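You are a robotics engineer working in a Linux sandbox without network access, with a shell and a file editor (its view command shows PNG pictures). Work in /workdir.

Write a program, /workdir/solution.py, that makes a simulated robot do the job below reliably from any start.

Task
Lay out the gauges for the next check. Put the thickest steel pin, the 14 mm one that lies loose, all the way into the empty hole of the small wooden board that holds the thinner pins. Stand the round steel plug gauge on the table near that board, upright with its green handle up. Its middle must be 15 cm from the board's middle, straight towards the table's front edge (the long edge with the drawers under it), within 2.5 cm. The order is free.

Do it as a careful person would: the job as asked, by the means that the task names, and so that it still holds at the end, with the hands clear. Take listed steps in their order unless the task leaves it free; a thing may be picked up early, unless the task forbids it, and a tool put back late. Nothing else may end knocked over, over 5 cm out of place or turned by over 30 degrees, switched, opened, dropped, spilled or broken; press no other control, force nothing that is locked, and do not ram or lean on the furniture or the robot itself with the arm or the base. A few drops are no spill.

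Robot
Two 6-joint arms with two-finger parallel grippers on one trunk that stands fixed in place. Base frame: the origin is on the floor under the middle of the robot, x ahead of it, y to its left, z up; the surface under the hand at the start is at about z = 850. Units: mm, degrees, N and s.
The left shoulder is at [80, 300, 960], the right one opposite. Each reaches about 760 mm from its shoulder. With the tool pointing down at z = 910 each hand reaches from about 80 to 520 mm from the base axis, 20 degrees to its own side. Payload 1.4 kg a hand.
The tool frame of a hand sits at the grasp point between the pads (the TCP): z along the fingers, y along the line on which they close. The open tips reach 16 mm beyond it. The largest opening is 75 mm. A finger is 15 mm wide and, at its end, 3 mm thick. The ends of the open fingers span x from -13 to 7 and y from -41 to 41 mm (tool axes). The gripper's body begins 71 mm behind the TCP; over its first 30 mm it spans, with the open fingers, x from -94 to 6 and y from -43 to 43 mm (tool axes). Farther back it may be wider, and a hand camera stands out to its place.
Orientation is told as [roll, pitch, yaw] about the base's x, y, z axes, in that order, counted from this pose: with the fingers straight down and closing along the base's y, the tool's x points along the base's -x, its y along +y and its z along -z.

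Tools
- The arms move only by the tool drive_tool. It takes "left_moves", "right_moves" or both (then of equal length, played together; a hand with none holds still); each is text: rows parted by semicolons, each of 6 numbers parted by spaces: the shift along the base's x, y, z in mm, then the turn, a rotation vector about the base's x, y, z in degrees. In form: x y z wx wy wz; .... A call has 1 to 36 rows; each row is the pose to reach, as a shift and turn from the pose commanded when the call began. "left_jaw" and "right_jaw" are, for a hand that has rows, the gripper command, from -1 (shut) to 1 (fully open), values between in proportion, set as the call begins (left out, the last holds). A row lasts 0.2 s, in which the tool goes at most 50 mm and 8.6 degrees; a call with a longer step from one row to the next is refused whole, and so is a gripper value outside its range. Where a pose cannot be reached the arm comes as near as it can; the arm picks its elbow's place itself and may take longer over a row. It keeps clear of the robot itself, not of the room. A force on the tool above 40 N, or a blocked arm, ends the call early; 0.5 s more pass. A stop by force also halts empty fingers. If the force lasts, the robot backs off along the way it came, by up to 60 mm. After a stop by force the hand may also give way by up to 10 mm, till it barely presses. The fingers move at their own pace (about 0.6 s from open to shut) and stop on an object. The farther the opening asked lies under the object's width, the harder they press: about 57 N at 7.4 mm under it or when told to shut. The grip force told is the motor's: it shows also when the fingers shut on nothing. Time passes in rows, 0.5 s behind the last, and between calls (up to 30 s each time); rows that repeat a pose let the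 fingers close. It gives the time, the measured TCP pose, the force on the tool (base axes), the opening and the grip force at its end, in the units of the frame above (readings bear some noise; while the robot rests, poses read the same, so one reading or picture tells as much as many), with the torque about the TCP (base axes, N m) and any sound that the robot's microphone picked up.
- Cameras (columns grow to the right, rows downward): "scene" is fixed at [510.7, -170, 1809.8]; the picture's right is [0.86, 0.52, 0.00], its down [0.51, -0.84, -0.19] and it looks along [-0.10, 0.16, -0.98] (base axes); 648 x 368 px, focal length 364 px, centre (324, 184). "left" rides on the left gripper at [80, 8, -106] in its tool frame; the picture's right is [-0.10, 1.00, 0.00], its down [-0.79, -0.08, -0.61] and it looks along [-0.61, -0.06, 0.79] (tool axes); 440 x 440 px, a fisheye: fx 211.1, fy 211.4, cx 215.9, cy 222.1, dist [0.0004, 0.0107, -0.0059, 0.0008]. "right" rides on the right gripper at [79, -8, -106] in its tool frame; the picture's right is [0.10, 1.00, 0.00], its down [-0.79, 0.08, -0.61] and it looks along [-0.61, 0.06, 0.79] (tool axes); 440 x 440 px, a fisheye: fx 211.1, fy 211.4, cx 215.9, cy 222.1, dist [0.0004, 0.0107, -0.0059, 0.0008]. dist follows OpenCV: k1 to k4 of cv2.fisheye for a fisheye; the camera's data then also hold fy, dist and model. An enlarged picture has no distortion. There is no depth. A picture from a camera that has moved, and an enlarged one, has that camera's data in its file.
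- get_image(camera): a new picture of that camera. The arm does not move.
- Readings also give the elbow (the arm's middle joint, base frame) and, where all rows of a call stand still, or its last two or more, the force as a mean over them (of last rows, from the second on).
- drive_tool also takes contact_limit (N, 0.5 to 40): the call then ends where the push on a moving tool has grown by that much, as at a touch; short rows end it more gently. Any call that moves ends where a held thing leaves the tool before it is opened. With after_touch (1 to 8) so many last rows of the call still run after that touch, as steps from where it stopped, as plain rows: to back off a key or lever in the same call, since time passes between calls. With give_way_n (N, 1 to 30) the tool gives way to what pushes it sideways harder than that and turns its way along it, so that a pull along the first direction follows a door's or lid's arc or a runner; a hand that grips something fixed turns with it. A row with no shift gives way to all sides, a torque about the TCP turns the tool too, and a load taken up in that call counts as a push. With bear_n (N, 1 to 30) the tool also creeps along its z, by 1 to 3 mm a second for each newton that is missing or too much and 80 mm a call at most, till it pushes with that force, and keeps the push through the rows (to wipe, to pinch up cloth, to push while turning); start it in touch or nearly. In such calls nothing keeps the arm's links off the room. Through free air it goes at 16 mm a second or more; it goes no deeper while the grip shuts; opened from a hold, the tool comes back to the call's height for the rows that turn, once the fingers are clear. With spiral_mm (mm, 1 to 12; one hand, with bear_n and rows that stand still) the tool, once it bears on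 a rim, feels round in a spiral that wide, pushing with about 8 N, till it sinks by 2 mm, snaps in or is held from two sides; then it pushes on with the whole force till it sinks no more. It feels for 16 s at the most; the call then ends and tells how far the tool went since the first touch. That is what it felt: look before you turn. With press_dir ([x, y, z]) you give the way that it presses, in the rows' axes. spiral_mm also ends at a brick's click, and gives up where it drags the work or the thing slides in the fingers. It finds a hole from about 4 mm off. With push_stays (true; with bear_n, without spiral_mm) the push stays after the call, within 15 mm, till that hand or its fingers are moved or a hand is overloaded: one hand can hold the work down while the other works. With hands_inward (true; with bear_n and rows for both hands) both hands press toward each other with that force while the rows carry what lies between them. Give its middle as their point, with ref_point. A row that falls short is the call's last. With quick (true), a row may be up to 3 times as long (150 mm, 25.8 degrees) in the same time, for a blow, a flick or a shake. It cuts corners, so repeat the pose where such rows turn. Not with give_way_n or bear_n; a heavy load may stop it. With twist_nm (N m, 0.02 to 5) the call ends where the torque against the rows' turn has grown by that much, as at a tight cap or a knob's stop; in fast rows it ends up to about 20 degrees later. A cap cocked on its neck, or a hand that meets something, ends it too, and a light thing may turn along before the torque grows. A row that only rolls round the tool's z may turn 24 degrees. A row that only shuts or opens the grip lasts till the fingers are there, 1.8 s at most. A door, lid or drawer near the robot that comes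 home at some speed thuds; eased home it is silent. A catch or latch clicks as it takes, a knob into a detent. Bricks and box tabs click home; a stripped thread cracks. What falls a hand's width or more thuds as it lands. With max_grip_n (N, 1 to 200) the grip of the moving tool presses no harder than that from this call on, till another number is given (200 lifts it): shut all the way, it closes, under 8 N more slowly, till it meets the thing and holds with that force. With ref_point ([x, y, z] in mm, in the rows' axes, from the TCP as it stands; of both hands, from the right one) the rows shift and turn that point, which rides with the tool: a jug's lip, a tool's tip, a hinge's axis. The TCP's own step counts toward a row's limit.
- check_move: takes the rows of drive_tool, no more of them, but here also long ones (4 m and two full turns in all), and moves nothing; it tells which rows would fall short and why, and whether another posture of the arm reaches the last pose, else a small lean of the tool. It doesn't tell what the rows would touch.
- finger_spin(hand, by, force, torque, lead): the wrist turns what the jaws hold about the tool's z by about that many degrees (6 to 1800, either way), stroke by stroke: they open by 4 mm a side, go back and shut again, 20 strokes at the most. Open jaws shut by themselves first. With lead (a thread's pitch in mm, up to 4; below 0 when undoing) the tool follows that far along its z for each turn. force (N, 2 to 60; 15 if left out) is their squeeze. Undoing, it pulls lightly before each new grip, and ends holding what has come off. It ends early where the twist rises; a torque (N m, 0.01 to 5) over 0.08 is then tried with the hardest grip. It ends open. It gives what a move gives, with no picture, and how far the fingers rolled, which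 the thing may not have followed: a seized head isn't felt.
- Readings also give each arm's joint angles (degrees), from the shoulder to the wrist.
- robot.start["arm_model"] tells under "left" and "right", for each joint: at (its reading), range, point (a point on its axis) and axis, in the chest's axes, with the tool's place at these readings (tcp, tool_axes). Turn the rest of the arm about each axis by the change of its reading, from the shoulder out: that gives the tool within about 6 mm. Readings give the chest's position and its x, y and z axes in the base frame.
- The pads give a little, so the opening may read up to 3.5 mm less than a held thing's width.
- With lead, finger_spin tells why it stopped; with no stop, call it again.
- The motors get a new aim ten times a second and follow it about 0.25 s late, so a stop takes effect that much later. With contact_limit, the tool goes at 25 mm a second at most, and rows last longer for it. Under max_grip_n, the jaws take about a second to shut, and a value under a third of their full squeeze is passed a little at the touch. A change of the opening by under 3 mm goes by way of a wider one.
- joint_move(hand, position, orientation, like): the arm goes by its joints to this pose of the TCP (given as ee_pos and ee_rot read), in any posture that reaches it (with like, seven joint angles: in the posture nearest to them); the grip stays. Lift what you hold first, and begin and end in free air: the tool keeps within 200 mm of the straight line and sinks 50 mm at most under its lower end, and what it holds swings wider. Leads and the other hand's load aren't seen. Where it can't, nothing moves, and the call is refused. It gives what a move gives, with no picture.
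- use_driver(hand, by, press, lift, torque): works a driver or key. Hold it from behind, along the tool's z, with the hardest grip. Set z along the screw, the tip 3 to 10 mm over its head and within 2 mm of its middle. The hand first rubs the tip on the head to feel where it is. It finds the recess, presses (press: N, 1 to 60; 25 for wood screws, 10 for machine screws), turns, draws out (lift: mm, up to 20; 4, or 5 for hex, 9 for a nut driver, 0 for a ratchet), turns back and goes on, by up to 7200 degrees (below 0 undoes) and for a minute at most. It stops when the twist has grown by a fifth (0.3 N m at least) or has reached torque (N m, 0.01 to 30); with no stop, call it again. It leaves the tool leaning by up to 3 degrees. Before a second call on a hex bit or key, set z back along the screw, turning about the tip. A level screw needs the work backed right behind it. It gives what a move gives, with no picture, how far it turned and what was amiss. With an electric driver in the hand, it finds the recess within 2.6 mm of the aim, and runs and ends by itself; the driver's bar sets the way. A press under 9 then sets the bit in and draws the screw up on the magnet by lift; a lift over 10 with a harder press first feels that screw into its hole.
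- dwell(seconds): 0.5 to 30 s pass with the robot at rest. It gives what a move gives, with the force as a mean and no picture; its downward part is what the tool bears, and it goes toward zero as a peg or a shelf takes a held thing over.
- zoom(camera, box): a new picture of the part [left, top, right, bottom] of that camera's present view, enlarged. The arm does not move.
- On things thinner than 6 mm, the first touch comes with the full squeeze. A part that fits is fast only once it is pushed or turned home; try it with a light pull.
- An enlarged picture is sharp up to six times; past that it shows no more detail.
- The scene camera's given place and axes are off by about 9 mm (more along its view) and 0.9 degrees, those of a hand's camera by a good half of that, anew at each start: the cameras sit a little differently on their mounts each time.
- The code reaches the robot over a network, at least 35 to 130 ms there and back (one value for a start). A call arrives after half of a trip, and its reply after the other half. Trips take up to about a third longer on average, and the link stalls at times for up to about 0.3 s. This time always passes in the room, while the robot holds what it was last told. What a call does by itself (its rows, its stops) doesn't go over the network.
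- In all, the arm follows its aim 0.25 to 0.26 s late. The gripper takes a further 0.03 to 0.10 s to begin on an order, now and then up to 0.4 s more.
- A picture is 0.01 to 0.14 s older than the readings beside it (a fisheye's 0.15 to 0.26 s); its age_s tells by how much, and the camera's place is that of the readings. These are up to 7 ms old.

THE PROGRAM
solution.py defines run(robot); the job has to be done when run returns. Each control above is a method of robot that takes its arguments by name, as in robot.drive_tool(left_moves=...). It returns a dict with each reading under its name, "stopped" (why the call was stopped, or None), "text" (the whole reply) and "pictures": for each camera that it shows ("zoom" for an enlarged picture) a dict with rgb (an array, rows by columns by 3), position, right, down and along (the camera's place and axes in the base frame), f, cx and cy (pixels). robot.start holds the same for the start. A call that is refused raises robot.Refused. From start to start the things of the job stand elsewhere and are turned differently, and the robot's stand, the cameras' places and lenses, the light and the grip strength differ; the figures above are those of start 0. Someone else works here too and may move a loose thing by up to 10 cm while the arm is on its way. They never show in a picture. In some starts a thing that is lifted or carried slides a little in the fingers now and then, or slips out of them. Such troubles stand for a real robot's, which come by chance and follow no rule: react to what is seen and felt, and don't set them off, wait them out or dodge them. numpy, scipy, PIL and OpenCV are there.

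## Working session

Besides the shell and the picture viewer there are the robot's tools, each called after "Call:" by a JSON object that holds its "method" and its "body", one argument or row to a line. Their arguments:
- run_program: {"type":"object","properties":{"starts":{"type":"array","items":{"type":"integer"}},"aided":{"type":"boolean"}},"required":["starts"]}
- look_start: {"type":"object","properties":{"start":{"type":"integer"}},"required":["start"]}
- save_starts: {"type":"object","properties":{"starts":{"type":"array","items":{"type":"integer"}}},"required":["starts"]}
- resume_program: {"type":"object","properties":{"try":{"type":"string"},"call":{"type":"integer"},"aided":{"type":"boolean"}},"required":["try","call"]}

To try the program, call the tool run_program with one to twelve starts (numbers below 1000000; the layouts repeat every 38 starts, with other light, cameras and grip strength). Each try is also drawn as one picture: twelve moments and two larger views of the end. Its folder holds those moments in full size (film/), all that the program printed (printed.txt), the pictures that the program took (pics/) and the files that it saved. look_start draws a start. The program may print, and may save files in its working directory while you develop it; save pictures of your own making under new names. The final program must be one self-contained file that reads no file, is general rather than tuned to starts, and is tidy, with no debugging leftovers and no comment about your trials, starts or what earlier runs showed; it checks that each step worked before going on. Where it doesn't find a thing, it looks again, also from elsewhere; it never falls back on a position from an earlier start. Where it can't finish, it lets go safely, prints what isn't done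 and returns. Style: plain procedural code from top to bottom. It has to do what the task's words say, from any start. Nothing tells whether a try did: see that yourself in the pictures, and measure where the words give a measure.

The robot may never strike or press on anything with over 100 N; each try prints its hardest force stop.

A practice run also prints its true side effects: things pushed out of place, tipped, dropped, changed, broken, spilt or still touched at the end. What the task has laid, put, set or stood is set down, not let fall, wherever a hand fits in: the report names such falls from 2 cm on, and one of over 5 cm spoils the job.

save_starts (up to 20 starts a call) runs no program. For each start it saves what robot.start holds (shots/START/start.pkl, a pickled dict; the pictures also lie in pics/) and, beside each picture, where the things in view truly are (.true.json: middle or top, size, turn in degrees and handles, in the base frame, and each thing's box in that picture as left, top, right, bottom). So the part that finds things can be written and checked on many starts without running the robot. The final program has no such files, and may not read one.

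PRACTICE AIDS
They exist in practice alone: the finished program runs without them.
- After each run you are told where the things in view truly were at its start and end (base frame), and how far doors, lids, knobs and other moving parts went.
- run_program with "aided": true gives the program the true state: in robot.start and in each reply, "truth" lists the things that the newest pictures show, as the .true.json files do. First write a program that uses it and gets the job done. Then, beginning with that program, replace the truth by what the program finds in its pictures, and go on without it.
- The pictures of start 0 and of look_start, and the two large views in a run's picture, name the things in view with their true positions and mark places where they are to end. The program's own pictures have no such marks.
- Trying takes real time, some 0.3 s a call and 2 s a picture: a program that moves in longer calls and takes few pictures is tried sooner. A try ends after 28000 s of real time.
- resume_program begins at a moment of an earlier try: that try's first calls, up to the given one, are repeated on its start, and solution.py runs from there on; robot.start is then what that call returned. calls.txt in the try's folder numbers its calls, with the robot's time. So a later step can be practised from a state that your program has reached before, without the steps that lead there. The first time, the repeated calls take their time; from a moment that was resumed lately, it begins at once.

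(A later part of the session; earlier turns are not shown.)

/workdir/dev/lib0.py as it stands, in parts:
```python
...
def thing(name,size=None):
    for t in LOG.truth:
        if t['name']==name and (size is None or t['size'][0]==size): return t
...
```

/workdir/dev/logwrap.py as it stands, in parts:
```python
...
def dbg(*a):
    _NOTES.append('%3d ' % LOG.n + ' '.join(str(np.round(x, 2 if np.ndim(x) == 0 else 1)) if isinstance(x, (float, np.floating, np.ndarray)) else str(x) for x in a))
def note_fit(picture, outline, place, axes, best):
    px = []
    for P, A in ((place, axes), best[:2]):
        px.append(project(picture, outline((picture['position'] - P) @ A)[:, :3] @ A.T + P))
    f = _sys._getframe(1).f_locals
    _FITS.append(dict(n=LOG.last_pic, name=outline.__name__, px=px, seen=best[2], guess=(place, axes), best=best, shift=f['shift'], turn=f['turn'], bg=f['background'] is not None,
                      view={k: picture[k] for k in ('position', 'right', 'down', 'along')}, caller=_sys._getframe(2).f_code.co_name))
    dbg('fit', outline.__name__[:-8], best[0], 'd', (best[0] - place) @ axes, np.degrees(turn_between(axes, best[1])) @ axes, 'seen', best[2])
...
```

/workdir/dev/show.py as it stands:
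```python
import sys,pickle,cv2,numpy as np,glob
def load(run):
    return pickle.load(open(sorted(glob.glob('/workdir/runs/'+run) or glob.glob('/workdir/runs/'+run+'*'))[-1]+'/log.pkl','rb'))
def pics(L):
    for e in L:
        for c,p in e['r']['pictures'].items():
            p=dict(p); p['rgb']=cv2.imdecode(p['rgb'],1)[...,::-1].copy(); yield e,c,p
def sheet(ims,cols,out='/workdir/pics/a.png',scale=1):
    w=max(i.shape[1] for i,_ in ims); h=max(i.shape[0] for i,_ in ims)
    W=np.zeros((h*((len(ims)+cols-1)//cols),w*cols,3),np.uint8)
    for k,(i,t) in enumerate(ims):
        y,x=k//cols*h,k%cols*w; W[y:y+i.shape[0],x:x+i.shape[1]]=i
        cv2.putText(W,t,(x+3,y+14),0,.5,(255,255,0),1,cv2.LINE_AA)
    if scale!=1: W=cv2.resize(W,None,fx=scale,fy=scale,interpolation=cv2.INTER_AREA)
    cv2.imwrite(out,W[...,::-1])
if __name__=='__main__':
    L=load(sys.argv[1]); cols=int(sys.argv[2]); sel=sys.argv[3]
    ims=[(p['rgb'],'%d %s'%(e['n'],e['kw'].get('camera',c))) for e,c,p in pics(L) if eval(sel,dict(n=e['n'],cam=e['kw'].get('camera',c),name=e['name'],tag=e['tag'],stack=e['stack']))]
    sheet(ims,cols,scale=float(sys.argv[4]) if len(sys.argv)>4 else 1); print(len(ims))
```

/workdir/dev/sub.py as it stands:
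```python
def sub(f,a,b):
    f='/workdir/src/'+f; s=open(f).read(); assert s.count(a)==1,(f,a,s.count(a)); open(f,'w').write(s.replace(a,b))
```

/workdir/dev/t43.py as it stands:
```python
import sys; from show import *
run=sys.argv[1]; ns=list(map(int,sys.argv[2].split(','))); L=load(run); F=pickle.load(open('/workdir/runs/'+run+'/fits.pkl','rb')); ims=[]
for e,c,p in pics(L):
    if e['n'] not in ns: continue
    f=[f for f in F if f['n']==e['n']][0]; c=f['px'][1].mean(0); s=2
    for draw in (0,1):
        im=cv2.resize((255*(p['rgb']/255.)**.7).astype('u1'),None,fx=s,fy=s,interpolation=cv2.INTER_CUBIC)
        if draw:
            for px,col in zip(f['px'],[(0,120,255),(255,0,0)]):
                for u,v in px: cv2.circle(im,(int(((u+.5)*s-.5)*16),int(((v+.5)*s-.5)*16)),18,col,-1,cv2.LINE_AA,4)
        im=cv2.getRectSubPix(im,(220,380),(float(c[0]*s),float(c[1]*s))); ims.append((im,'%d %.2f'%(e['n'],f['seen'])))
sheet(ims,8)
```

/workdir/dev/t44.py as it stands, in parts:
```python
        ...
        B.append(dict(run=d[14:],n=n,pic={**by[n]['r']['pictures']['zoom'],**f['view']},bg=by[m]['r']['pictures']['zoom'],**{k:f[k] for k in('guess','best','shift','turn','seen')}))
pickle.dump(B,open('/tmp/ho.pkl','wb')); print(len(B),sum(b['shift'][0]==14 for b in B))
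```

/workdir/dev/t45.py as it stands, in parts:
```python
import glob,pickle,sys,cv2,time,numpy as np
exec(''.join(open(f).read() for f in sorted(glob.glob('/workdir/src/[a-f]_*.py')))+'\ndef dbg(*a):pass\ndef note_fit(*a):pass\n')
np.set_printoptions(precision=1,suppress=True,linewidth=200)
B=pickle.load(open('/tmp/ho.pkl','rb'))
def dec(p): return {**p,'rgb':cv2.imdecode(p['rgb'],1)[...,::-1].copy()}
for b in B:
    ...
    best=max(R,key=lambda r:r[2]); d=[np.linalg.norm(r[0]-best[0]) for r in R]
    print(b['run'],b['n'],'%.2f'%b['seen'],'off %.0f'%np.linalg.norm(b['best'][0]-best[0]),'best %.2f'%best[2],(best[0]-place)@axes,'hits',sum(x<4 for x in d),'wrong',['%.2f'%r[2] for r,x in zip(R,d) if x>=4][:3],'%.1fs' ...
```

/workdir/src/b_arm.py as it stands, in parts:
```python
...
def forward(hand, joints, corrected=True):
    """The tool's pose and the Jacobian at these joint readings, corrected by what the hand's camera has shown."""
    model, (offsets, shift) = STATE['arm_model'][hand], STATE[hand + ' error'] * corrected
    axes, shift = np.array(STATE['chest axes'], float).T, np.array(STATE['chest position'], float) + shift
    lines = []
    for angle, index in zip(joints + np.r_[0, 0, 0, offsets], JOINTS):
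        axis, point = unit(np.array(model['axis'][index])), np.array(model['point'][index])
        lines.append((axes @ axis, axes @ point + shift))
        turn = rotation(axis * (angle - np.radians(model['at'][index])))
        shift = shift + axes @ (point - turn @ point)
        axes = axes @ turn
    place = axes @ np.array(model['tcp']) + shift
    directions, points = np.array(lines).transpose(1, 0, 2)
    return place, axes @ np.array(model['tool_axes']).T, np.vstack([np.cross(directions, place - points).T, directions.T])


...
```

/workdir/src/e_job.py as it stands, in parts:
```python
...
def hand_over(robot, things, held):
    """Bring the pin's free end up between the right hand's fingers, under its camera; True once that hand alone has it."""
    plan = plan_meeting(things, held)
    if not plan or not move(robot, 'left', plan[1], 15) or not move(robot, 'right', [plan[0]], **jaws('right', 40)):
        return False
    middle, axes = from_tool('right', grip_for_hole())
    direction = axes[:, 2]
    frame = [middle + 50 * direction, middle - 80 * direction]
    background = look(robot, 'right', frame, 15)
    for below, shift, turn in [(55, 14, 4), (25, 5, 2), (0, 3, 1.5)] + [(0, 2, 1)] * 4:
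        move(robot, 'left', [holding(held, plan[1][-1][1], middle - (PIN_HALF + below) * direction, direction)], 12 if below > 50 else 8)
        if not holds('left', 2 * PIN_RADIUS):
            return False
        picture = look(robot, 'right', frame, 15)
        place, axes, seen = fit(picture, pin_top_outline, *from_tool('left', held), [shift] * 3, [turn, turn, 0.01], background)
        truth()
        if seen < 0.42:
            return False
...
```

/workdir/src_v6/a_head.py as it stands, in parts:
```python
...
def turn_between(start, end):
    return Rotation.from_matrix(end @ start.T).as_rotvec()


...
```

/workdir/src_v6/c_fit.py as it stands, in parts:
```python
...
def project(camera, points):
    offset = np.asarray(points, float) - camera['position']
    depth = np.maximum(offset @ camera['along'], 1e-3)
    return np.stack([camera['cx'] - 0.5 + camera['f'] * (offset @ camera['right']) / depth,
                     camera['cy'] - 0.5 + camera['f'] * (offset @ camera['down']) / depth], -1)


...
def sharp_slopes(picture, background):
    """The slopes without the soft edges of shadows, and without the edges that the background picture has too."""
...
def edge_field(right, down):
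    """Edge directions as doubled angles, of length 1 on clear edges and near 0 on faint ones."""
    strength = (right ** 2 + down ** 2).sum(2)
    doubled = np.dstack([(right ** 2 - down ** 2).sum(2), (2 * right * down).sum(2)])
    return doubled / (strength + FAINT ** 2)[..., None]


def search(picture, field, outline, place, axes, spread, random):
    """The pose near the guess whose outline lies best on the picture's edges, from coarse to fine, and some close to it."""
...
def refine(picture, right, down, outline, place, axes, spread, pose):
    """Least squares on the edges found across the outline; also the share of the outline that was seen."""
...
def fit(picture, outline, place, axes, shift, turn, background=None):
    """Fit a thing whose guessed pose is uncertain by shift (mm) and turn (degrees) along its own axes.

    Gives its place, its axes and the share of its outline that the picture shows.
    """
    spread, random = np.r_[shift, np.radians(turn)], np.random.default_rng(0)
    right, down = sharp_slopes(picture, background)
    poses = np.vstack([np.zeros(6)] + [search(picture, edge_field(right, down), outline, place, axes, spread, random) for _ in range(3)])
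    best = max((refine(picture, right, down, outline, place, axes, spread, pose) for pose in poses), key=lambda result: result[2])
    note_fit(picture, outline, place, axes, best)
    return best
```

```bash
cd /workdir/dev; cat > t46.py <<'E'
import glob,pickle,sys,cv2,time,numpy as np
from show import sheet
exec(''.join(open(f).read() for f in sorted(glob.glob('/workdir/src/[a-f]_*.py')))+'\ndef dbg(*a):pass\ndef note_fit(*a):pass\n')
np.set_printoptions(precision=1,suppress=True,linewidth=200)
B=pickle.load(open('/tmp/ho.pkl','rb'))
def dec(p): return {**p,'rgb':cv2.imdecode(p['rgb'],1)[...,::-1].copy()}
outline=pin_and_label_outline; ims=[]; G={}
for b in B:
    if b['shift'][0]!=14: continue
    pic,bg=dec(b['pic']),dec(b['bg']); place,axes=b['guess']; spread=np.r_[b['shift'],np.radians(b['turn'])]; random=np.random.default_rng(1)
    t=time.time(); right,down=sharp_slopes(pic,bg); field=edge_field(right,down); R=[]
    for k in range(12):
        R+=[refine(pic,right,down,outline,place,axes,spread,p) for p in search(pic,field,outline,place+axes@(random.normal(size=3)*0),axes,spread,random)]
    best=max(R,key=lambda r:r[2]); d=[np.linalg.norm(r[0]-best[0]) for r in R]
    print(b['run'],b['n'],'%.2f'%b['seen'],'off %.0f'%np.linalg.norm(b['best'][0]-best[0]),'best %.2f'%best[2],(best[0]-place)@axes,'hits',sum(min(d[k:k+5])<4 for k in range(0,60,5)),'wrong %.2f'%max([r[2] for r,x in zip(R,d) if x>=8]+[0]),flush=True)
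    px=project(pic,outline((pic['position']-best[0])@best[1])[:,:3]@best[1].T+best[0]); im=(255*(pic['rgb']/255.)**.7).astype('u1')
    for u,v in px: cv2.circle(im,(int(u*16),int(v*16)),14,(255,0,0),-1,cv2.LINE_AA,4)
    c=(px.min(0)+px.max(0))/2; ims.append((cv2.getRectSubPix(im,(110,290),(float(c[0]),float(c[1]))),'%s:%d'%(b['run'][9:],b['n'])))
sheet(ims,15)
E
timeout 550 python3 t46.py
```

```text
029_start11 60 0.91 off 4 best 0.63 [-18.   19.8  -5.3] hits 7 wrong 0.56
029_start11 109 0.76 off 2 best 0.65 [-18.   21.5  -3.1] hits 11 wrong 0.44
029_start20 105 0.84 off 0 best 0.61 [-8.5  1.7  4.7] hits 8 wrong 0.51
029_start20 262 0.79 off 4 best 0.55 [23.8 17.6  6.7] hits 12 wrong 0.52
029_start20 303 0.78 off 4 best 0.55 [-2.9  4.  10. ] hits 1 wrong 0.54
029_start25 162 0.93 off 4 best 0.69 [18.6 -8.9  4.8] hits 12 wrong 0.51
029_start3 69 0.76 off 1 best 0.54 [-20.6   6.5   0.3] hits 1 wrong 0.47
030_start0 70 0.73 off 35 best 0.57 [31.1 23.8  9.8] hits 5 wrong 0.55
030_start0 115 0.74 off 17 best 0.58 [12.1 14.9  0.1] hits 5 wrong 0.57
030_start20 70 0.83 off 22 best 0.63 [13.7 12.8  5. ] hits 2 wrong 0.57
030_start20 117 0.77 off 0 best 0.62 [-7.5  7.5  5.5] hits 1 wrong 0.50
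030_start3 49 0.90 off 1 best 0.64 [-6.8  0.9 12.1] hits 6 wrong 0.53
030_start3 99 0.83 off 2 best 0.59 [-10.5  -2.5   9.3] hits 2 wrong 0.54
031_start2003 88 0.85 off 1 best 0.70 [1.4 2.  7.6] hits 12 wrong 0.48
031_start2011 62 0.83 off 0 best 0.73 [-4.9 -3.2  3. ] hits 12 wrong 0.48
031_start2022 57 0.79 off 12 best 0.69 [1.9 2.3 6.1] hits 10 wrong 0.64
031_start2029 129 0.87 off 3 best 0.63 [12.6 -1.2 -2.6] hits 12 wrong 0.48
031_start2047 50 0.83 off 35 best 0.71 [-4.6 10.4  8.5] hits 5 wrong 0.65
031_start2047 95 0.86 off 8 best 0.68 [-5.1 10.1  8.6] hits 12 wrong 0.68
032_start20 177 0.81 off 1 best 0.76 [-5.4  5.8  9.7] hits 6 wrong 0.59
032_start2047 114 0.74 off 2 best 0.68 [-4.5 10.9  9.5] hits 5 wrong 0.63
032_start2052 131 0.78 off 0 best 0.67 [-1.7  8.2  7.6] hits 12 wrong 0.53
033_start2060 105 0.76 off 1 best 0.71 [4.3 4.6 7.7] hits 12 wrong 0.62
033_start2071 266 0.68 off 33 best 0.65 [17.9 18.9 -0.3] hits 8 wrong 0.61
034_start11 51 0.80 off 1 best 0.72 [5.4 5.3 0.3] hits 12 wrong 0.60
034_start2060 150 0.55 off 1 best 0.57 [ 4.7 -0.6  1.8] hits 12 wrong 0.42
034_start2063 55 0.79 off 0 best 0.71 [0.6 2.8 0.9] hits 12 wrong 0.52
034_start2071 51 0.75 off 31 best 0.71 [-9.1 -4.7  6.9] hits 12 wrong 0.52
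034_start2071 97 0.82 off 1 best 0.76 [-8.4 -6.6  8.2] hits 12 wrong 0.58
034_start3 52 0.72 off 1 best 0.65 [-2.4  0.5  9.4] hits 12 wrong 0.54
```

View /workdir/pics/a.png

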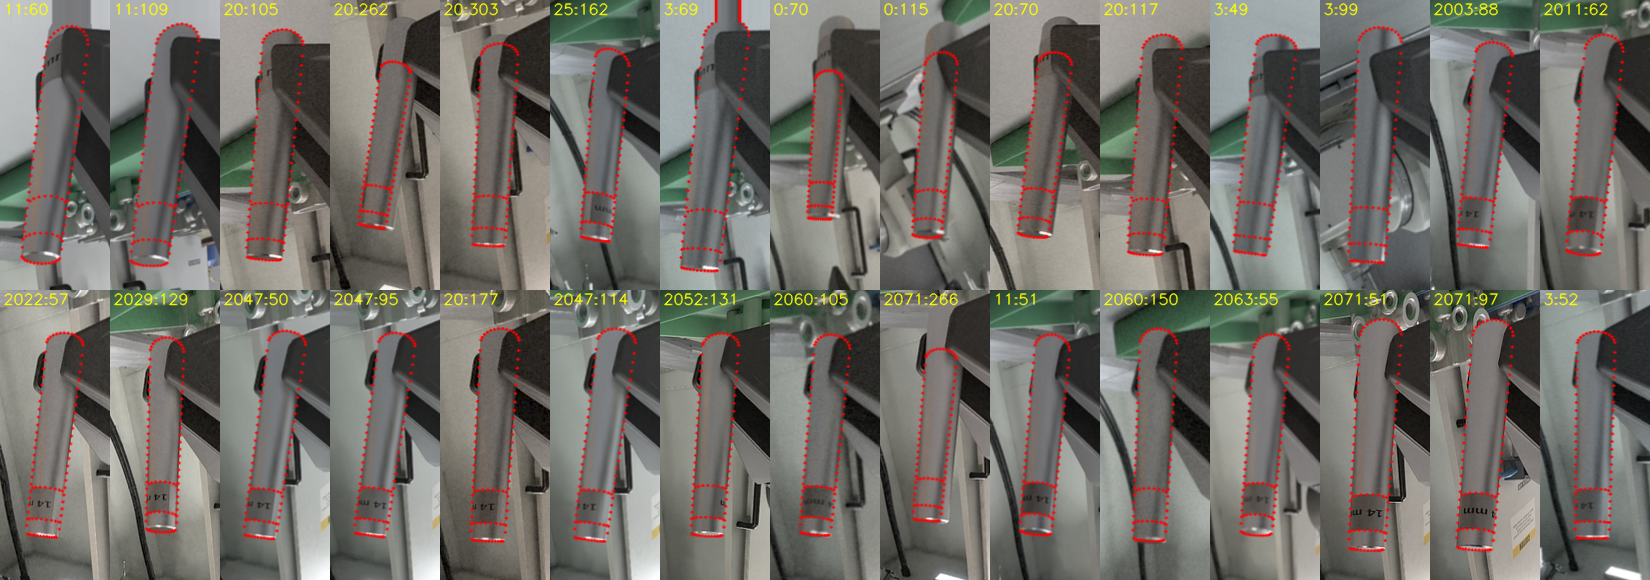

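```bash
cd /workdir/dev; cat > t47.py <<'E'
import glob,pickle,sys,cv2,time,numpy as np
from show import sheet
exec(''.join(open(f).read() for f in sorted(glob.glob('/workdir/src/[a-f]_*.py')))+'\ndef dbg(*a):pass\ndef note_fit(*a):pass\n')
np.set_printoptions(precision=1,suppress=True,linewidth=200)
B=pickle.load(open('/tmp/ho.pkl','rb'))
def dec(p): return {**p,'rgb':cv2.imdecode(p['rgb'],1)[...,::-1].copy()}
ims=[]; tot={}
for b in B:
    if b['shift'][0]!=14: continue
    pic,bg=dec(b['pic']),dec(b['bg']); place,axes=b['guess']; spread=np.r_[b['shift'],np.radians(b['turn'])]; random=np.random.default_rng(1)
    right,down=sharp_slopes(pic,bg); field=edge_field(right,down); RR={}
    for outline in (pin_top_outline,pin_and_label_outline):
        RR[outline]=[[refine(pic,right,down,outline,place,axes,spread,p) for p in search(pic,field,outline,place,axes,spread,random)] for k in range(12)]
    dist=lambda r:np.linalg.norm(r[0]-pic['position'])
    outline=pin_and_label_outline
    allr=sum(RR[outline],[])+[refine(pic,right,down,outline,place,axes,spread,np.r_[(r[0]-place)@axes,turn_between(axes,r[1])@axes]) for rs in RR[pin_top_outline] for r in rs]
    best=max(allr,key=lambda r:r[2]/dist(r)); b['true']=best; line_=[]
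    for o,R in RR.items():
        for pw in (0,1,2):
            e=[np.linalg.norm(max(sum(R[k:k+3],[]),key=lambda r:r[2]/dist(r)**pw)[0]-best[0]) for k in range(0,12,3)]
            tot.setdefault((o.__name__,pw),[]).extend(e); line_.append('%d'%sum(x>8 for x in e))
    print(b['run'],b['n'],'best %.2f'%best[2],(best[0]-place)@axes,' '.join(line_),flush=True)
    px=project(pic,outline((pic['position']-best[0])@best[1])[:,:3]@best[1].T+best[0]); im=(255*(pic['rgb']/255.)**.7).astype('u1')
    for u,v in px: cv2.circle(im,(int(u*16),int(v*16)),14,(255,0,0),-1,cv2.LINE_AA,4)
    c=(px.min(0)+px.max(0))/2; ims.append((cv2.getRectSubPix(im,(110,290),(float(c[0]),float(c[1]))),'%s:%d'%(b['run'][9:],b['n'])))
sheet(ims,15); pickle.dump(B,open('/tmp/ho2.pkl','wb'))
for k,v in tot.items(): print(k,np.mean(np.array(v)>8).round(3),np.percentile(v,[50,90,100]))
E
timeout 550 python3 t47.py
```

```text
029_start11 60 best 0.63 [-18.   19.8  -5.3] 0 0 0 0 0 0
029_start11 109 best 0.65 [-18.   21.5  -3.1] 0 0 0 0 0 0
029_start20 105 best 0.62 [-8.6  1.7  4.7] 0 0 0 0 0 0
029_start20 262 best 0.57 [-3.8 -1.8  8.9] 1 0 0 4 1 1
029_start20 303 best 0.55 [-6.7  0.9 10.3] 0 0 0 2 2 2
029_start25 162 best 0.67 [ 14.9 -10.9   5.2] 0 0 0 0 0 0
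029_start3 69 best 0.54 [-20.7   6.5   0.3] 0 0 0 2 2 2
030_start0 70 best 0.55 [-3.5 10.8 12.2] 0 0 0 3 0 0
030_start0 115 best 0.58 [-2.9  9.   2.3] 1 0 0 0 0 0
030_start20 70 best 0.59 [-6.5  5.9  6.8] 0 0 0 1 1 0
030_start20 117 best 0.62 [-7.5  7.5  5.5] 0 0 0 0 0 0
030_start3 49 best 0.66 [-6.8  0.9 12.1] 0 0 0 0 0 0
030_start3 99 best 0.60 [-10.5  -2.5   9.3] 0 0 0 0 0 0
031_start2003 88 best 0.70 [1.4 2.  7.6] 0 0 0 0 0 0
031_start2011 62 best 0.72 [-4.9 -3.2  2.9] 0 0 0 0 0 0
031_start2022 57 best 0.69 [2.  2.3 6.1] 0 0 0 0 0 0
031_start2029 129 best 0.62 [10.5 -2.7 -2.9] 0 0 0 0 0 0
031_start2047 50 best 0.71 [-4.6 10.4  8.5] 1 0 0 0 0 0
031_start2047 95 best 0.70 [-3.3 11.6  8.4] 0 0 0 0 0 0
032_start20 177 best 0.76 [-5.4  5.8  9.7] 0 0 0 0 0 0
032_start2047 114 best 0.68 [-4.5 10.9  9.5] 1 0 0 0 0 0
032_start2052 131 best 0.67 [-1.8  8.2  7.6] 0 0 0 0 0 0
033_start2060 105 best 0.71 [4.4 4.7 7.7] 0 0 0 0 0 0
033_start2071 266 best 0.61 [-5.9  0.2  2.4] 0 0 0 4 1 0
034_start11 51 best 0.71 [5.2 5.  0.4] 0 0 0 0 0 0
034_start2060 150 best 0.57 [ 4.7 -0.6  1.8] 0 0 0 0 0 0
034_start2063 55 best 0.71 [0.6 2.8 0.9] 0 0 0 0 0 0
034_start2071 51 best 0.71 [-9.1 -4.7  6.9] 0 0 0 0 0 0
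034_start2071 97 best 0.75 [-8.4 -6.6  8.2] 0 0 0 0 0 0
034_start3 52 best 0.65 [-2.4  0.5  9.4] 0 0 0 0 0 0
('pin_top_outline', 0) 0.033 [ 1.2  3.8 41.2]
('pin_top_outline', 1) 0.0 [1.1 2.5 6.1]
('pin_top_outline', 2) 0.0 [1.1 2.5 6.1]
('pin_and_label_outline', 0) 0.133 [ 0.1 30.4 37.1]
('pin_and_label_outline', 1) 0.058 [ 0.   6.8 33.8]
('pin_and_label_outline', 2) 0.042 [ 0.   6.7 12.6]
```

View /workdir/pics/a.png

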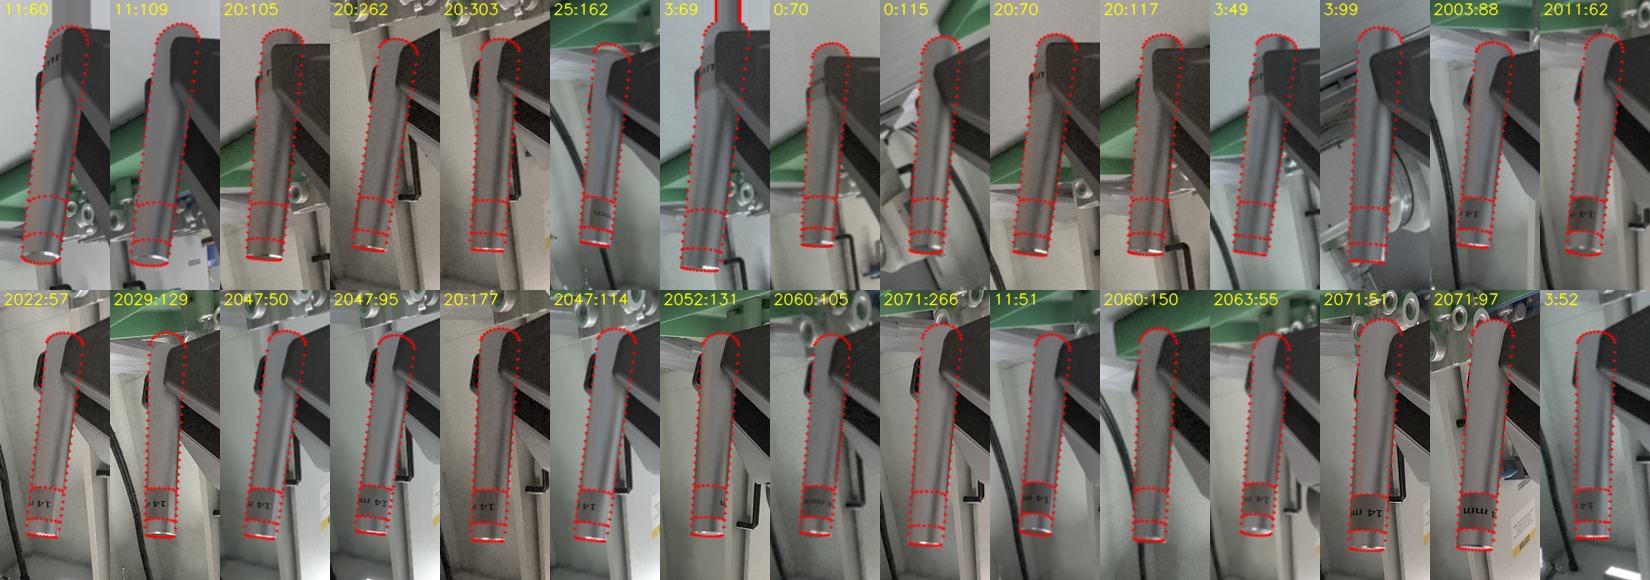

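```bash
cd /workdir/dev; cat > /tmp/e.py <<'E'
from sub import sub
sub('c_fit.py',"""    best = max((refine(picture, right, down, outline, place, axes, spread, pose) for pose in poses), key=lambda result: result[2])
""","""    fits = [refine(picture, right, down, outline, place, axes, spread, pose) for pose in poses]
    # The longest stretch of edge counts: a far, small outline can also find edges inside the thing.
    best = max(fits, key=lambda result: result[2] / np.linalg.norm(result[0] - picture['position']))
""")
sub('e_job.py',"(25, 5, 2), (0, 3, 1.5)]","(25, 8, 2), (0, 3, 1.5)]")
E
PYTHONPATH=. python3 /tmp/e.py; cat > t48.py <<'E'
import glob,pickle,sys,cv2,time,numpy as np,collections
exec(''.join(open(f).read() for f in sorted(glob.glob('/workdir/src/[a-f]_*.py')))+'\ndef dbg(*a):pass\ndef note_fit(*a):pass\n')
np.set_printoptions(precision=1,suppress=True,linewidth=200); cv2.setNumThreads(1)
def dec(p): return {**p,'rgb':cv2.imdecode(p['rgb'],1)[...,::-1].copy()}
S=collections.defaultdict(list)
for d in sorted(glob.glob('/workdir/runs/'+sys.argv[1])):
    F=pickle.load(open(d+'/fits.pkl','rb')); L=pickle.load(open(d+'/log.pkl','rb')); by={e['n']:e for e in L}; fn={f['n'] for f in F}
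    for f in F:
        if f['caller'] in('calibrate','confirm'): continue
        n=f['n']; bg=dec(by[max(e['n'] for e in L if e['n']<n and e['name']=='zoom' and e['n'] not in fn)]['r']['pictures']['zoom']) if f['bg'] else None
        sh=[8]*3 if f['caller']=='hand_over' and f['shift'][0]==5 else f['shift']
        r=fit(dec({**by[n]['r']['pictures']['zoom'],**f['view']}),globals()[f['name']],*f['guess'],sh,f['turn'],bg); e=np.linalg.norm(r[0]-f['best'][0]); S[f['caller'],f['name']].append(e)
        if e>3.5: print(d[14:],n,f['caller'],f['name'],'%.1f'%e,'%.2f->%.2f'%(f['seen'],r[2]),(f['best'][0]-f['guess'][0])@f['guess'][1],(r[0]-f['guess'][0])@f['guess'][1],flush=True)
for k,v in S.items(): print(k,len(v),np.percentile(v,[50,90,100]))
E
(OMP_NUM_THREADS=1 timeout 550 python3 t48.py '031*' > /tmp/o1 &  OMP_NUM_THREADS=1 timeout 550 python3 t48.py '03[34]*' > /tmp/o2; wait); cat /tmp/o1 /tmp/o2
```

```text
031_start2011 16 move_plug plug_outline 10.3 0.26->0.26 [-41.4  64.7 -26.1] [-44.9  61.  -17.1]
031_start2022 57 hand_over pin_top_outline 12.1 0.79->0.72 [ 1.8  2.3 -6.1] [2.  2.3 6.1]
031_start2047 50 hand_over pin_top_outline 33.2 0.83->0.77 [23.  32.3  6. ] [-3.  11.8  8.3]
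031_start2047 56 hand_over pin_top_outline 14.9 0.68->0.56 [ 1.5  1.9 -6.3] [-2.9 -0.9  7.7]
031_start2047 95 hand_over pin_top_outline 3.5 0.86->0.81 [ 1.2 15.3  8.1] [-1.6 13.   8.2]
('move_plug', 'plug_outline') 28 [ 0.   0.  10.3]
('pick_pin', 'pin_and_label_outline') 24 [0.  0.  0.7]
('hand_over', 'pin_top_outline') 26 [ 0.5  7.8 33.2]
('see_pin', 'pin_outline') 15 [0.  0.  0.1]
('see_board', 'board_and_hole_outline') 10 [0. 0. 0.]
('see_pin', 'pin_top_outline') 10 [0.2 0.4 0.6]
('see_board', 'board_outline') 5 [0. 0. 0.]
033_start2060 45 pick_pin pin_and_label_outline 21.7 0.60->0.56 [13.9  3.7  2.2] [ 5.6 19.8 14.1]
034_start2060 72 pick_pin pin_and_label_outline 20.1 0.59->0.54 [15.   4.8  1.4] [ 8.8 20.3 12.6]
034_start2071 51 hand_over pin_top_outline 31.2 0.75->0.72 [ 5.5 20.7 -3.7] [-9.2 -4.7  6.9]
034_start2071 54 hand_over pin_top_outline 29.5 0.47->0.81 [-1.6 -0.6  8.6] [-14.5 -27.1   7.8]
('move_plug', 'plug_outline') 66 [0.  0.  0.2]
('pick_pin', 'pin_and_label_outline') 57 [ 0.   0.  21.7]
('hand_over', 'pin_top_outline') 29 [ 0.   0.6 31.2]
('see_pin', 'pin_outline') 7 [0. 0. 0.]
('see_board', 'board_and_hole_outline') 14 [0. 0. 0.]
('see_pin', 'pin_and_label_outline') 14 [0.  0.  1.8]
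('see_pin', 'pin_top_outline') 14 [0. 0. 0.]
('see_board', 'board_outline') 7 [0. 0. 0.]
```

```bash
cd /workdir/dev; python3 t43.py 034_start2060 72,75,78,92; awk '$1>=68 && $1<=84' ../runs/034_start2060/notes.txt | cut -c1-180
```

```text
 68 LABEL -0.01 [-1. -0.  0.]
 68 SURVEY scene board [638.13  44.16 875.36] plug [491.18  46.24 849.29] edge [342.    44.16 850.  ] out [-1. -0. -0.] pin [443.04 162.85 854.  ]
 68 ROUND 20 plug off [ 3.   2.1 -0.7] spot [491.2  46.2 849.3]
 68 grip ('left', (1, -1, 8, 20))
 69 move left [ 409.2  186.5 1033. ] miss [ 0.5 -0.  -2.6] [-0.3 -0.  -0. ]
 70 move left [465.7 166.3 943. ] miss [-1.4  0.6 -1.7] [ 0.2 -0.1 -0.2]
 72 fit pin_and_label [441.7 147.8 858.8] d [15.   4.8  1.4] [-0.4 -2.2  0. ] seen 0.59
 72 level left [ 0.   0.  -1.8] [-0.3  0.  -0.1]
 73 move left [464.9 150.1 894. ] miss [-1.9  0.1  1.1] [0.2 0.3 0.1]
 75 fit pin_and_label [438.  145.7 856.7] d [ 2.  -0.3  4.1] [1.2 0.3 0. ] seen 0.62
 75 level left [ 0.   0.  -1.5] [ 0.7 -0.1  0.3]
 76 move left [460.1 149.3 866. ] miss [-2.8  0.9 -5.4] [ 0.3  0.4 -0.1]
 78 fit pin_and_label [436.5 146.5 857.3] d [0.1 0.3 0.9] [0.5 0.1 0. ] seen 0.63
 79 move left [459.2 149.3 861.3] miss [-1.5  0.5 -6.7] [0.2 0.2 0. ]
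 80 jaws left 12.9
 81 move left [460.7 148.8 902.3] miss [-2.4  1.2  0.2] [ 0.  -0.   0.1]
 82 jaws left 33.9
 83 move left [ 300.  370. 1090.] miss [-0.7  2.  -1.9] [-0.2  0.1  0.3]
 84 TRUE pin [437.0, 132.0, 857.0] yaw 92.0 tilt 90; plug [483.0, 33.0, 912.0] yaw -77.0 tilt 0
```

View /workdir/pics/a.png

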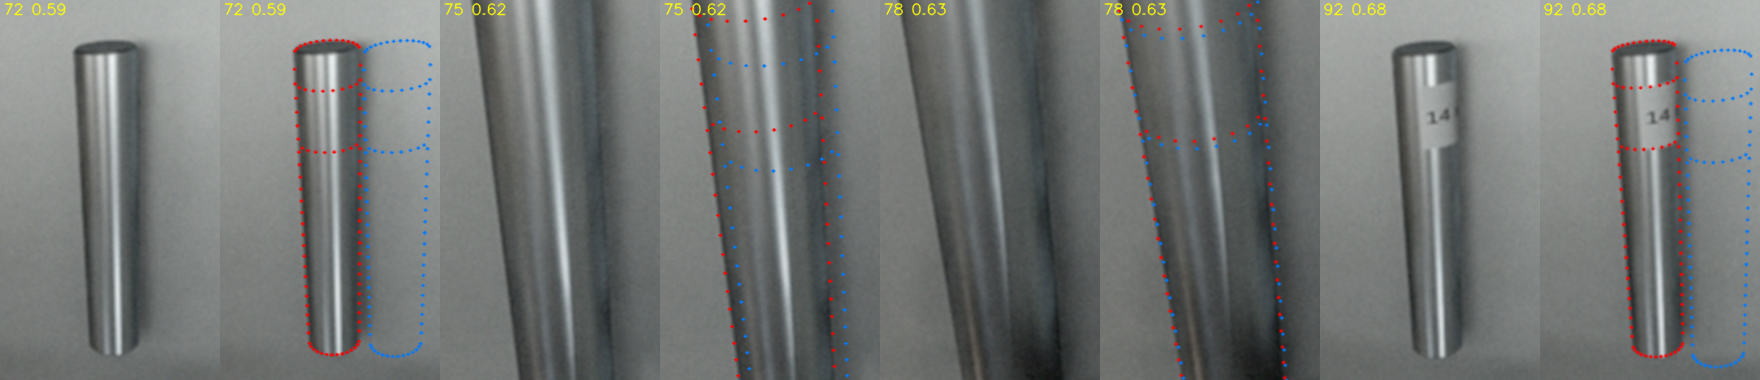

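```bash
cd /workdir/dev; cat > /tmp/e.py <<'E'
from sub import sub
sub('c_fit.py',"""    # The longest stretch of edge counts: a far, small outline can also find edges inside the thing.
    best = max(fits, key=lambda result: result[2] / np.linalg.norm(result[0] - picture['position']))
""","""    # With the background taken away, stray edges lie inside the thing, so there a nearer, larger outline counts for more.
    best = max(fits, key=lambda result: result[2] / (np.linalg.norm(result[0] - picture['position']) if background else 1))
""")
E
PYTHONPATH=. python3 /tmp/e.py; cd ..; dev/build.sh
```

```text
1111 solution.py
```

Call:
{"method": "run_program", "body": {
  "starts": [3001,3004,3008,3013,3017,3022,3026,3031],
  "aided": true
}}

```text
start 3001: the program ran to its end; ended at 187 s after 108 calls; force stops 0; side effects: none; picture: runs/035_start3001/film.png
truly, at the start (base frame, mm): pin gauge middle [435.0, 100.0, 857.0], turned -90.0 degrees; 14 mm hole top [630.0, -84.0, 858.0], turned -90.0 degrees; plug gauge middle [527.0, -237.0, 912.0], turned -113.0 degrees; loading table top [690.0, 221.0, 850.0], turned -90.0 degrees; tool holder middle [380.0, -555.0, 937.0], turned -90.0 degrees; right table drawer middle [482.0, -110.0, 726.0], slid to 0.0 (shut 0.0, open 320.0); tool holder rack middle [485.0, -555.0, 881.0], turned 0.0 degrees; tool holder middle [520.0, -555.0, 945.0], turned -90.0 degrees; left table drawer middle [482.0, 540.0, 726.0], slid to 0.0 (shut 0.0, open 320.0); tool holder middle [590.0, -555.0, 949.0], turned -90.0 degrees; pin gauge middle [630.0, -52.0, 893.0], turned -90.0 degrees; pin gauge middle [630.0, 44.0, 893.0], turned -90.0 degrees; pin gauge middle [630.0, -20.0, 893.0], turned -90.0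 degrees; pin gauge block middle [630.0, -20.0, 865.0], turned -90.0 degrees; pin gauge middle [630.0, 12.0, 893.0], turned -90.0 degrees; bronze sleeve middle [830.0, -310.0, 877.0], turned -90.0 degrees
truly, at the end (base frame, mm): pin gauge middle [624.0, -84.0, 893.0], turned -12.0 degrees; 14 mm hole top [624.0, -84.0, 858.0], turned -92.0 degrees; plug gauge middle [480.0, -20.0, 912.0], turned -80.0 degrees; loading table top [690.0, 221.0, 850.0], turned -90.0 degrees; tool holder middle [380.0, -555.0, 937.0], turned -90.0 degrees; tool holder middle [520.0, -555.0, 945.0], turned -90.0 degrees; tool holder rack middle [485.0, -555.0, 881.0], turned 0.0 degrees; tool holder middle [590.0, -555.0, 949.0], turned -90.0 degrees
truly, parts that move: right table drawer slides from 0 (shut) to 320 (open) mm: 0 at the start, 0 to 0 on the way, 0 at the end; left table drawer slides from 0 (shut) to 320 (open) mm: 0 at the start, 0 to 0 on the way, 0 at the end

start 3004: the program ran to its end; ended at 159 s after 92 calls; force stops 0; side effects: none; picture: runs/035_start3004/film.png
truly, at the start (base frame, mm): pin gauge middle [435.0, 150.0, 857.0], turned -90.0 degrees; 14 mm hole top [630.0, -34.0, 858.0], turned -90.0 degrees; plug gauge middle [590.0, -208.0, 912.0], turned -28.0 degrees; loading table top [690.0, 271.0, 850.0], turned -90.0 degrees; tool holder middle [380.0, -505.0, 937.0], turned -90.0 degrees; tool holder rack middle [485.0, -505.0, 881.0], turned 0.0 degrees; tool holder middle [520.0, -505.0, 945.0], turned -90.0 degrees; tool holder middle [590.0, -505.0, 949.0], turned -90.0 degrees; right table drawer middle [482.0, -60.0, 726.0], slid to 0.0 (shut 0.0, open 320.0); pin gauge middle [630.0, 94.0, 893.0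], turned -90.0 degrees; pin gauge middle [630.0, 62.0, 893.0], turned -90.0 degrees; left table drawer middle [482.0, 590.0, 726.0], slid to 0.0 (shut 0.0, open 320.0); pin gauge middle [630.0, 30.0, 893.0], turned -90.0 degrees; pin gauge block middle [630.0, 30.0, 865.0], turned -90.0 degrees; pin gauge middle [630.0, -2.0, 893.0], turned -90.0 degrees; bronze sleeve middle [825.0, -350.0, 877.0], turned -70.0 degrees
truly, at the end (base frame, mm): pin gauge middle [625.0, -36.0, 893.0], turned -10.0 degrees; 14 mm hole top [625.0, -36.0, 858.0], turned -92.0 degrees; plug gauge middle [479.0, 37.0, 912.0], turned 1.0 degrees; loading table top [690.0, 271.0, 850.0], turned -90.0 degrees; tool holder middle [380.0, -505.0, 937.0], turned -90.0 degrees; tool holder middle [520.0, -505.0, 945.0], turned -90.0 degrees; tool holder rack middle [485.0, -505.0, 881.0], turned 0.0 degrees; tool holder middle [590.0, -505.0, 949.0], turned -90.0 degrees
truly, parts that move: right table drawer slides from 0 (shut) to 320 (open) mm: 0 at the start, 0 to 0 on the way, 0 at the end; left table drawer slides from 0 (shut) to 320 (open) mm: 0 at the start, 0 to 0 on the way, 0 at the end; cycle start button slides from 0 (shut) to 4 (open) mm: -0 at the start, -0 to -0 on the way, -0 at the end

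start 3008: the program ran to its end; ended at 162 s after 95 calls; force stops 0; side effects: none; picture: runs/035_start3008/film.png
truly, at the start (base frame, mm): pin gauge middle [485.0, 150.0, 857.0], turned -90.0 degrees; 14 mm hole top [680.0, -34.0, 858.0], turned -90.0 degrees; plug gauge middle [526.0, -71.0, 912.0], turned -43.0 degrees; loading table top [740.0, 271.0, 850.0], turned -90.0 degrees; tool holder middle [430.0, -505.0, 937.0], turned -90.0 degrees; tool holder rack middle [535.0, -505.0, 881.0], turned 0.0 degrees; tool holder middle [570.0, -505.0, 945.0], turned -90.0 degrees; right table drawer middle [532.0, -60.0, 726.0], slid to 0.0 (shut 0.0, open 320.0); tool holder middle [640.0, -505.0, 949.0], turned -90.0 degrees; pin gauge middle [680.0, 94.0, 893.0], turned -90.0 degrees; left table drawer middle [532.0, 590.0, 726.0], slid to 0.0 (shut 0.0, open 320.0); pin gauge middle [680.0, 62.0, 893.0], turned -90.0 degrees; pin gauge middle [680.0, 30.0, 893.0], turned -90.0 degrees; pin gauge block middle [680.0, 30.0, 865.0], turned -90.0 degrees; pin gauge middle [680.0, -2.0, 893.0], turned -90.0 degrees
truly, at the end (base frame, mm): pin gauge middle [677.0, -35.0, 893.0], turned -6.0 degrees; 14 mm hole top [677.0, -35.0, 858.0], turned -91.0 degrees; plug gauge middle [529.0, 28.0, 912.0], turned -34.0 degrees; loading table top [740.0, 271.0, 850.0], turned -90.0 degrees; tool holder middle [430.0, -505.0, 937.0], turned -90.0 degrees; tool holder middle [570.0, -505.0, 945.0], turned -90.0 degrees; tool holder rack middle [535.0, -505.0, 881.0], turned 0.0 degrees; tool holder middle [640.0, -505.0, 949.0], turned -90.0 degrees
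truly, parts that move: right table drawer slides from 0 (shut) to 320 (open) mm: 0 at the start, 0 to 0 on the way, 0 at the end; left table drawer slides from 0 (shut) to 320 (open) mm: 0 at the start, 0 to 0 on the way, 0 at the end

start 3013: the program ran to its end; ended at 187 s after 115 calls; force stops 0; side effects: none; picture: runs/035_start3013/film.png
truly, at the start (base frame, mm): pin gauge middle [385.0, 100.0, 857.0], turned -90.0 degrees; 14 mm hole top [580.0, -84.0, 858.0], turned -90.0 degrees; plug gauge middle [447.0, -268.0, 912.0], turned -97.0 degrees; loading table top [640.0, 221.0, 850.0], turned -90.0 degrees; right table drawer middle [432.0, -110.0, 726.0], slid to 0.0 (shut 0.0, open 320.0); tool holder rack middle [435.0, -555.0, 881.0], turned 0.0 degrees; left table drawer middle [432.0, 540.0, 726.0], slid to 0.0 (shut 0.0, open 320.0); tool holder middle [470.0, -555.0, 945.0], turned -90.0 degrees; pin gauge middle [580.0, 44.0, 893.0], turned -90.0 degrees; pin gauge middle [580.0, 12.0, 893.0], turned -90.0 degrees; tool holder middle [540.0, -555.0, 949.0], turned -90.0 degrees; pin gauge middle [580.0, -52.0, 893.0], turned -90.0 degrees; pin gauge middle [580.0, -20.0, 893.0], turned -90.0 degrees; pin gauge block middle [580.0, -20.0, 865.0], turned -90.0 degrees; parts tray middle [687.0, 575.0, 867.0], turned -90.0 degrees
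truly, at the end (base frame, mm): pin gauge middle [576.0, -86.0, 893.0], turned -10.0 degrees; 14 mm hole top [576.0, -87.0, 858.0], turned -91.0 degrees; plug gauge middle [422.0, -16.0, 912.0], turned -71.0 degrees; loading table top [640.0, 221.0, 850.0], turned -90.0 degrees; tool holder middle [330.0, -555.0, 937.0], turned -90.0 degrees; tool holder middle [470.0, -555.0, 945.0], turned -90.0 degrees; tool holder rack middle [435.0, -555.0, 881.0], turned 0.0 degrees; tool holder middle [540.0, -555.0, 949.0], turned -90.0 degrees; left table drawer middle [432.0, 540.0, 726.0], slid to 0.0 (shut 0.0, open 320.0)
truly, parts that move: right table drawer slides from 0 (shut) to 320 (open) mm: 0 at the start, 0 to 0 on the way, 0 at the end; left table drawer slides from 0 (shut) to 320 (open) mm: 0 at the start, 0 to 0 on the way, 0 at the end

start 3017: the program ran to its end; ended at 184 s after 105 calls; force stops 0; side effects: none; picture: runs/035_start3017/film.png
truly, at the start (base frame, mm): pin gauge middle [435.0, 150.0, 857.0], turned -90.0 degrees; 14 mm hole top [630.0, -34.0, 858.0], turned -90.0 degrees; plug gauge middle [553.0, -247.0, 912.0], turned -66.0 degrees; loading table top [690.0, 271.0, 850.0], turned -90.0 degrees; tool holder middle [380.0, -505.0, 937.0], turned -90.0 degrees; tool holder rack middle [485.0, -505.0, 881.0], turned 0.0 degrees; tool holder middle [520.0, -505.0, 945.0], turned -90.0 degrees; tool holder middle [590.0, -505.0, 949.0], turned -90.0 degrees; right table drawer middle [482.0, -60.0, 726.0], slid to 0.0 (shut 0.0, open 320.0); pin gauge middle [630.0, 94.0, 893.0], turned -90.0 degrees; pin gauge middle [630.0, 62.0, 893.0], turned -90.0 degrees; left table drawer middle [482.0,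 590.0, 726.0], slid to 0.0 (shut 0.0, open 320.0); pin gauge middle [630.0, 30.0, 893.0], turned -90.0 degrees; pin gauge block middle [630.0, 30.0, 865.0], turned -90.0 degrees; pin gauge middle [630.0, -2.0, 893.0], turned -90.0 degrees; bronze sleeve middle [825.0, -350.0, 877.0], turned -70.0 degrees
truly, at the end (base frame, mm): pin gauge middle [625.0, -34.0, 893.0], turned -16.0 degrees; 14 mm hole top [624.0, -34.0, 858.0], turned -92.0 degrees; plug gauge middle [478.0, 31.0, 912.0], turned -30.0 degrees; loading table top [690.0, 271.0, 850.0], turned -90.0 degrees; tool holder middle [380.0, -505.0, 937.0], turned -90.0 degrees; tool holder middle [520.0, -505.0, 945.0], turned -90.0 degrees; tool holder rack middle [485.0, -505.0, 881.0], turned 0.0 degrees; tool holder middle [590.0, -505.0, 949.0], turned -90.0 degrees
truly, parts that move: right table drawer slides from 0 (shut) to 320 (open) mm: 0 at the start, 0 to 0 on the way, 0 at the end; left table drawer slides from 0 (shut) to 320 (open) mm: 0 at the start, 0 to 0 on the way, 0 at the end; cycle start button slides from 0 (shut) to 4 (open) mm: -0 at the start, -0 to -0 on the way, -0 at the end

start 3022: the program ran to its end; ended at 161 s after 98 calls; force stops 0; side effects: none; picture: runs/035_start3022/film.png
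truly, at the start (base frame, mm): pin gauge middle [385.0, 100.0, 857.0], turned -90.0 degrees; 14 mm hole top [580.0, -84.0, 858.0], turned -90.0 degrees; plug gauge middle [404.0, -199.0, 912.0], turned 47.0 degrees; loading table top [640.0, 221.0, 850.0], turned -90.0 degrees; right table drawer middle [432.0, -110.0, 726.0], slid to 0.0 (shut 0.0, open 320.0); tool holder rack middle [435.0, -555.0, 881.0], turned 0.0 degrees; tool holder middle [470.0, -555.0, 945.0], turned -90.0 degrees; left table drawer middle [432.0, 540.0, 726.0], slid to 0.0 (shut 0.0, open 320.0); tool holder middle [540.0, -555.0, 949.0], turned -90.0 degrees; pin gauge middle [580.0, -52.0, 893.0], turned -90.0 degrees; pin gauge middle [580.0, 44.0, 893.0], turned -90.0 degrees; pin gauge middle [580.0, -20.0, 893.0], turned -90.0 degrees; pin gauge block middle [580.0, -20.0, 865.0], turned -90.0 degrees; pin gauge middle [580.0, 12.0, 893.0], turned -90.0 degrees; bronze sleeve middle [780.0, -310.0, 877.0], turned -90.0 degrees; bronze sleeve middle [775.0, -400.0, 877.0], turned -70.0 degrees
truly, at the end (base frame, mm): pin gauge middle [574.0, -85.0, 893.0], turned -17.0 degrees; 14 mm hole top [574.0, -85.0, 858.0], turned -92.0 degrees; plug gauge middle [433.0, -20.0, 912.0], turned 58.0 degrees; loading table top [640.0, 221.0, 850.0], turned -90.0 degrees; tool holder middle [330.0, -555.0, 937.0], turned -90.0 degrees; tool holder middle [470.0, -555.0, 945.0], turned -90.0 degrees; tool holder rack middle [435.0, -555.0, 881.0], turned 0.0 degrees; tool holder middle [540.0, -555.0, 949.0], turned -90.0 degrees; left table drawer middle [432.0, 540.0, 726.0], slid to 0.0 (shut 0.0, open 320.0)
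truly, parts that move: right table drawer slides from 0 (shut) to 320 (open) mm: 0 at the start, 0 to 0 on the way, 0 at the end; left table drawer slides from 0 (shut) to 320 (open) mm: 0 at the start, 0 to 0 on the way, 0 at the end

start 3026: the program ran to its end; ended at 153 s after 92 calls; force stops 0; side effects: none; picture: runs/035_start3026/film.png
truly, at the start (base frame, mm): pin gauge middle [385.0, 150.0, 857.0], turned -90.0 degrees; 14 mm hole top [580.0, -34.0, 858.0], turned -90.0 degrees; plug gauge middle [426.0, -99.0, 912.0], turned 110.0 degrees; loading table top [640.0, 271.0, 850.0], turned -90.0 degrees; tool holder rack middle [435.0, -505.0, 881.0], turned 0.0 degrees; tool holder middle [470.0, -505.0, 945.0], turned -90.0 degrees; tool holder middle [540.0, -505.0, 949.0], turned -90.0 degrees; pin gauge middle [580.0, 94.0, 893.0], turned -90.0 degrees; right table drawer middle [432.0, -60.0, 726.0], slid to 0.0 (shut 0.0, open 320.0); pin gauge middle [580.0, 62.0, 893.0], turned -90.0 degrees; pin gauge middle [580.0, 30.0, 893.0], turned -90.0 degrees; pin gauge block middle [580.0, 30.0, 865.0], turned -90.0 degrees; left table drawer middle [432.0, 590.0, 726.0], slid to 0.0 (shut 0.0, open 320.0); pin gauge middle [580.0, -2.0, 893.0], turned -90.0 degrees; bronze sleeve middle [775.0, -350.0, 877.0], turned -70.0 degrees; bronze sleeve middle [780.0, -260.0, 877.0], turned -90.0 degrees
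truly, at the end (base frame, mm): pin gauge middle [573.0, -36.0, 893.0], turned -41.0 degrees; 14 mm hole top [573.0, -36.0, 858.0], turned -93.0 degrees; plug gauge middle [430.0, 28.0, 912.0], turned 123.0 degrees; loading table top [640.0, 271.0, 850.0], turned -90.0 degrees; tool holder middle [330.0, -505.0, 937.0], turned -90.0 degrees; tool holder middle [470.0, -505.0, 945.0], turned -90.0 degrees; tool holder rack middle [435.0, -505.0, 881.0], turned 0.0 degrees; tool holder middle [540.0, -505.0, 949.0], turned -90.0 degrees; pin gauge middle [579.0, 92.0, 893.0], turned -93.0 degrees; left table drawer middle [432.0, 590.0, 726.0], slid to 0.0 (shut 0.0, open 320.0)
truly, parts that move: right table drawer slides from 0 (shut) to 320 (open) mm: 0 at the start, 0 to 0 on the way, 0 at the end; left table drawer slides from 0 (shut) to 320 (open) mm: 0 at the start, 0 to 0 on the way, 0 at the end; cycle start button slides from 0 (shut) to 4 (open) mm: -0 at the start, -0 to -0 on the way, -0 at the end

start 3031: the program ran to its end; ended at 164 s after 93 calls; force stops 0; side effects: none; picture: runs/035_start3031/film.png
truly, at the start (base frame, mm): pin gauge middle [385.0, 150.0, 857.0], turned -90.0 degrees; 14 mm hole top [580.0, -34.0, 858.0], turned -90.0 degrees; plug gauge middle [448.0, -271.0, 912.0], turned 122.0 degrees; loading table top [640.0, 271.0, 850.0], turned -90.0 degrees; tool holder middle [330.0, -505.0, 937.0], turned -90.0 degrees; tool holder rack middle [435.0, -505.0, 881.0], turned 0.0 degrees; tool holder middle [470.0, -505.0, 945.0], turned -90.0 degrees; pin gauge middle [580.0, 94.0, 893.0], turned -90.0 degrees; pin gauge middle [580.0, 62.0, 893.0], turned -90.0 degrees; right table drawer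 middle [432.0, -60.0, 726.0], slid to 0.0 (shut 0.0, open 320.0); tool holder middle [540.0, -505.0, 949.0], turned -90.0 degrees; pin gauge middle [580.0, 30.0, 893.0], turned -90.0 degrees; pin gauge block middle [580.0, 30.0, 865.0], turned -90.0 degrees; left table drawer middle [432.0, 590.0, 726.0], slid to 0.0 (shut 0.0, open 320.0); pin gauge middle [580.0, -2.0, 893.0], turned -90.0 degrees; parts tray middle [687.0, 625.0, 867.0], turned -90.0 degrees
truly, at the end (base frame, mm): pin gauge middle [574.0, -36.0, 893.0], turned -6.0 degrees; 14 mm hole top [574.0, -36.0, 858.0], turned -92.0 degrees; plug gauge middle [430.0, 31.0, 912.0], turned 156.0 degrees; loading table top [640.0, 271.0, 850.0], turned -90.0 degrees; tool holder middle [330.0, -505.0, 937.0], turned -90.0 degrees; tool holder middle [470.0, -505.0, 945.0], turned -90.0 degrees; tool holder rack middle [435.0, -505.0, 881.0], turned 0.0 degrees; tool holder middle [540.0, -505.0, 949.0], turned -90.0 degrees; pin gauge middle [579.0, 92.0, 893.0], turned -92.0 degrees
truly, parts that move: right table drawer slides from 0 (shut) to 320 (open) mm: 0 at the start, 0 to 0 on the way, 0 at the end; left table drawer slides from 0 (shut) to 320 (open) mm: 0 at the start, 0 to 0 on the way, 0 at the end
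```

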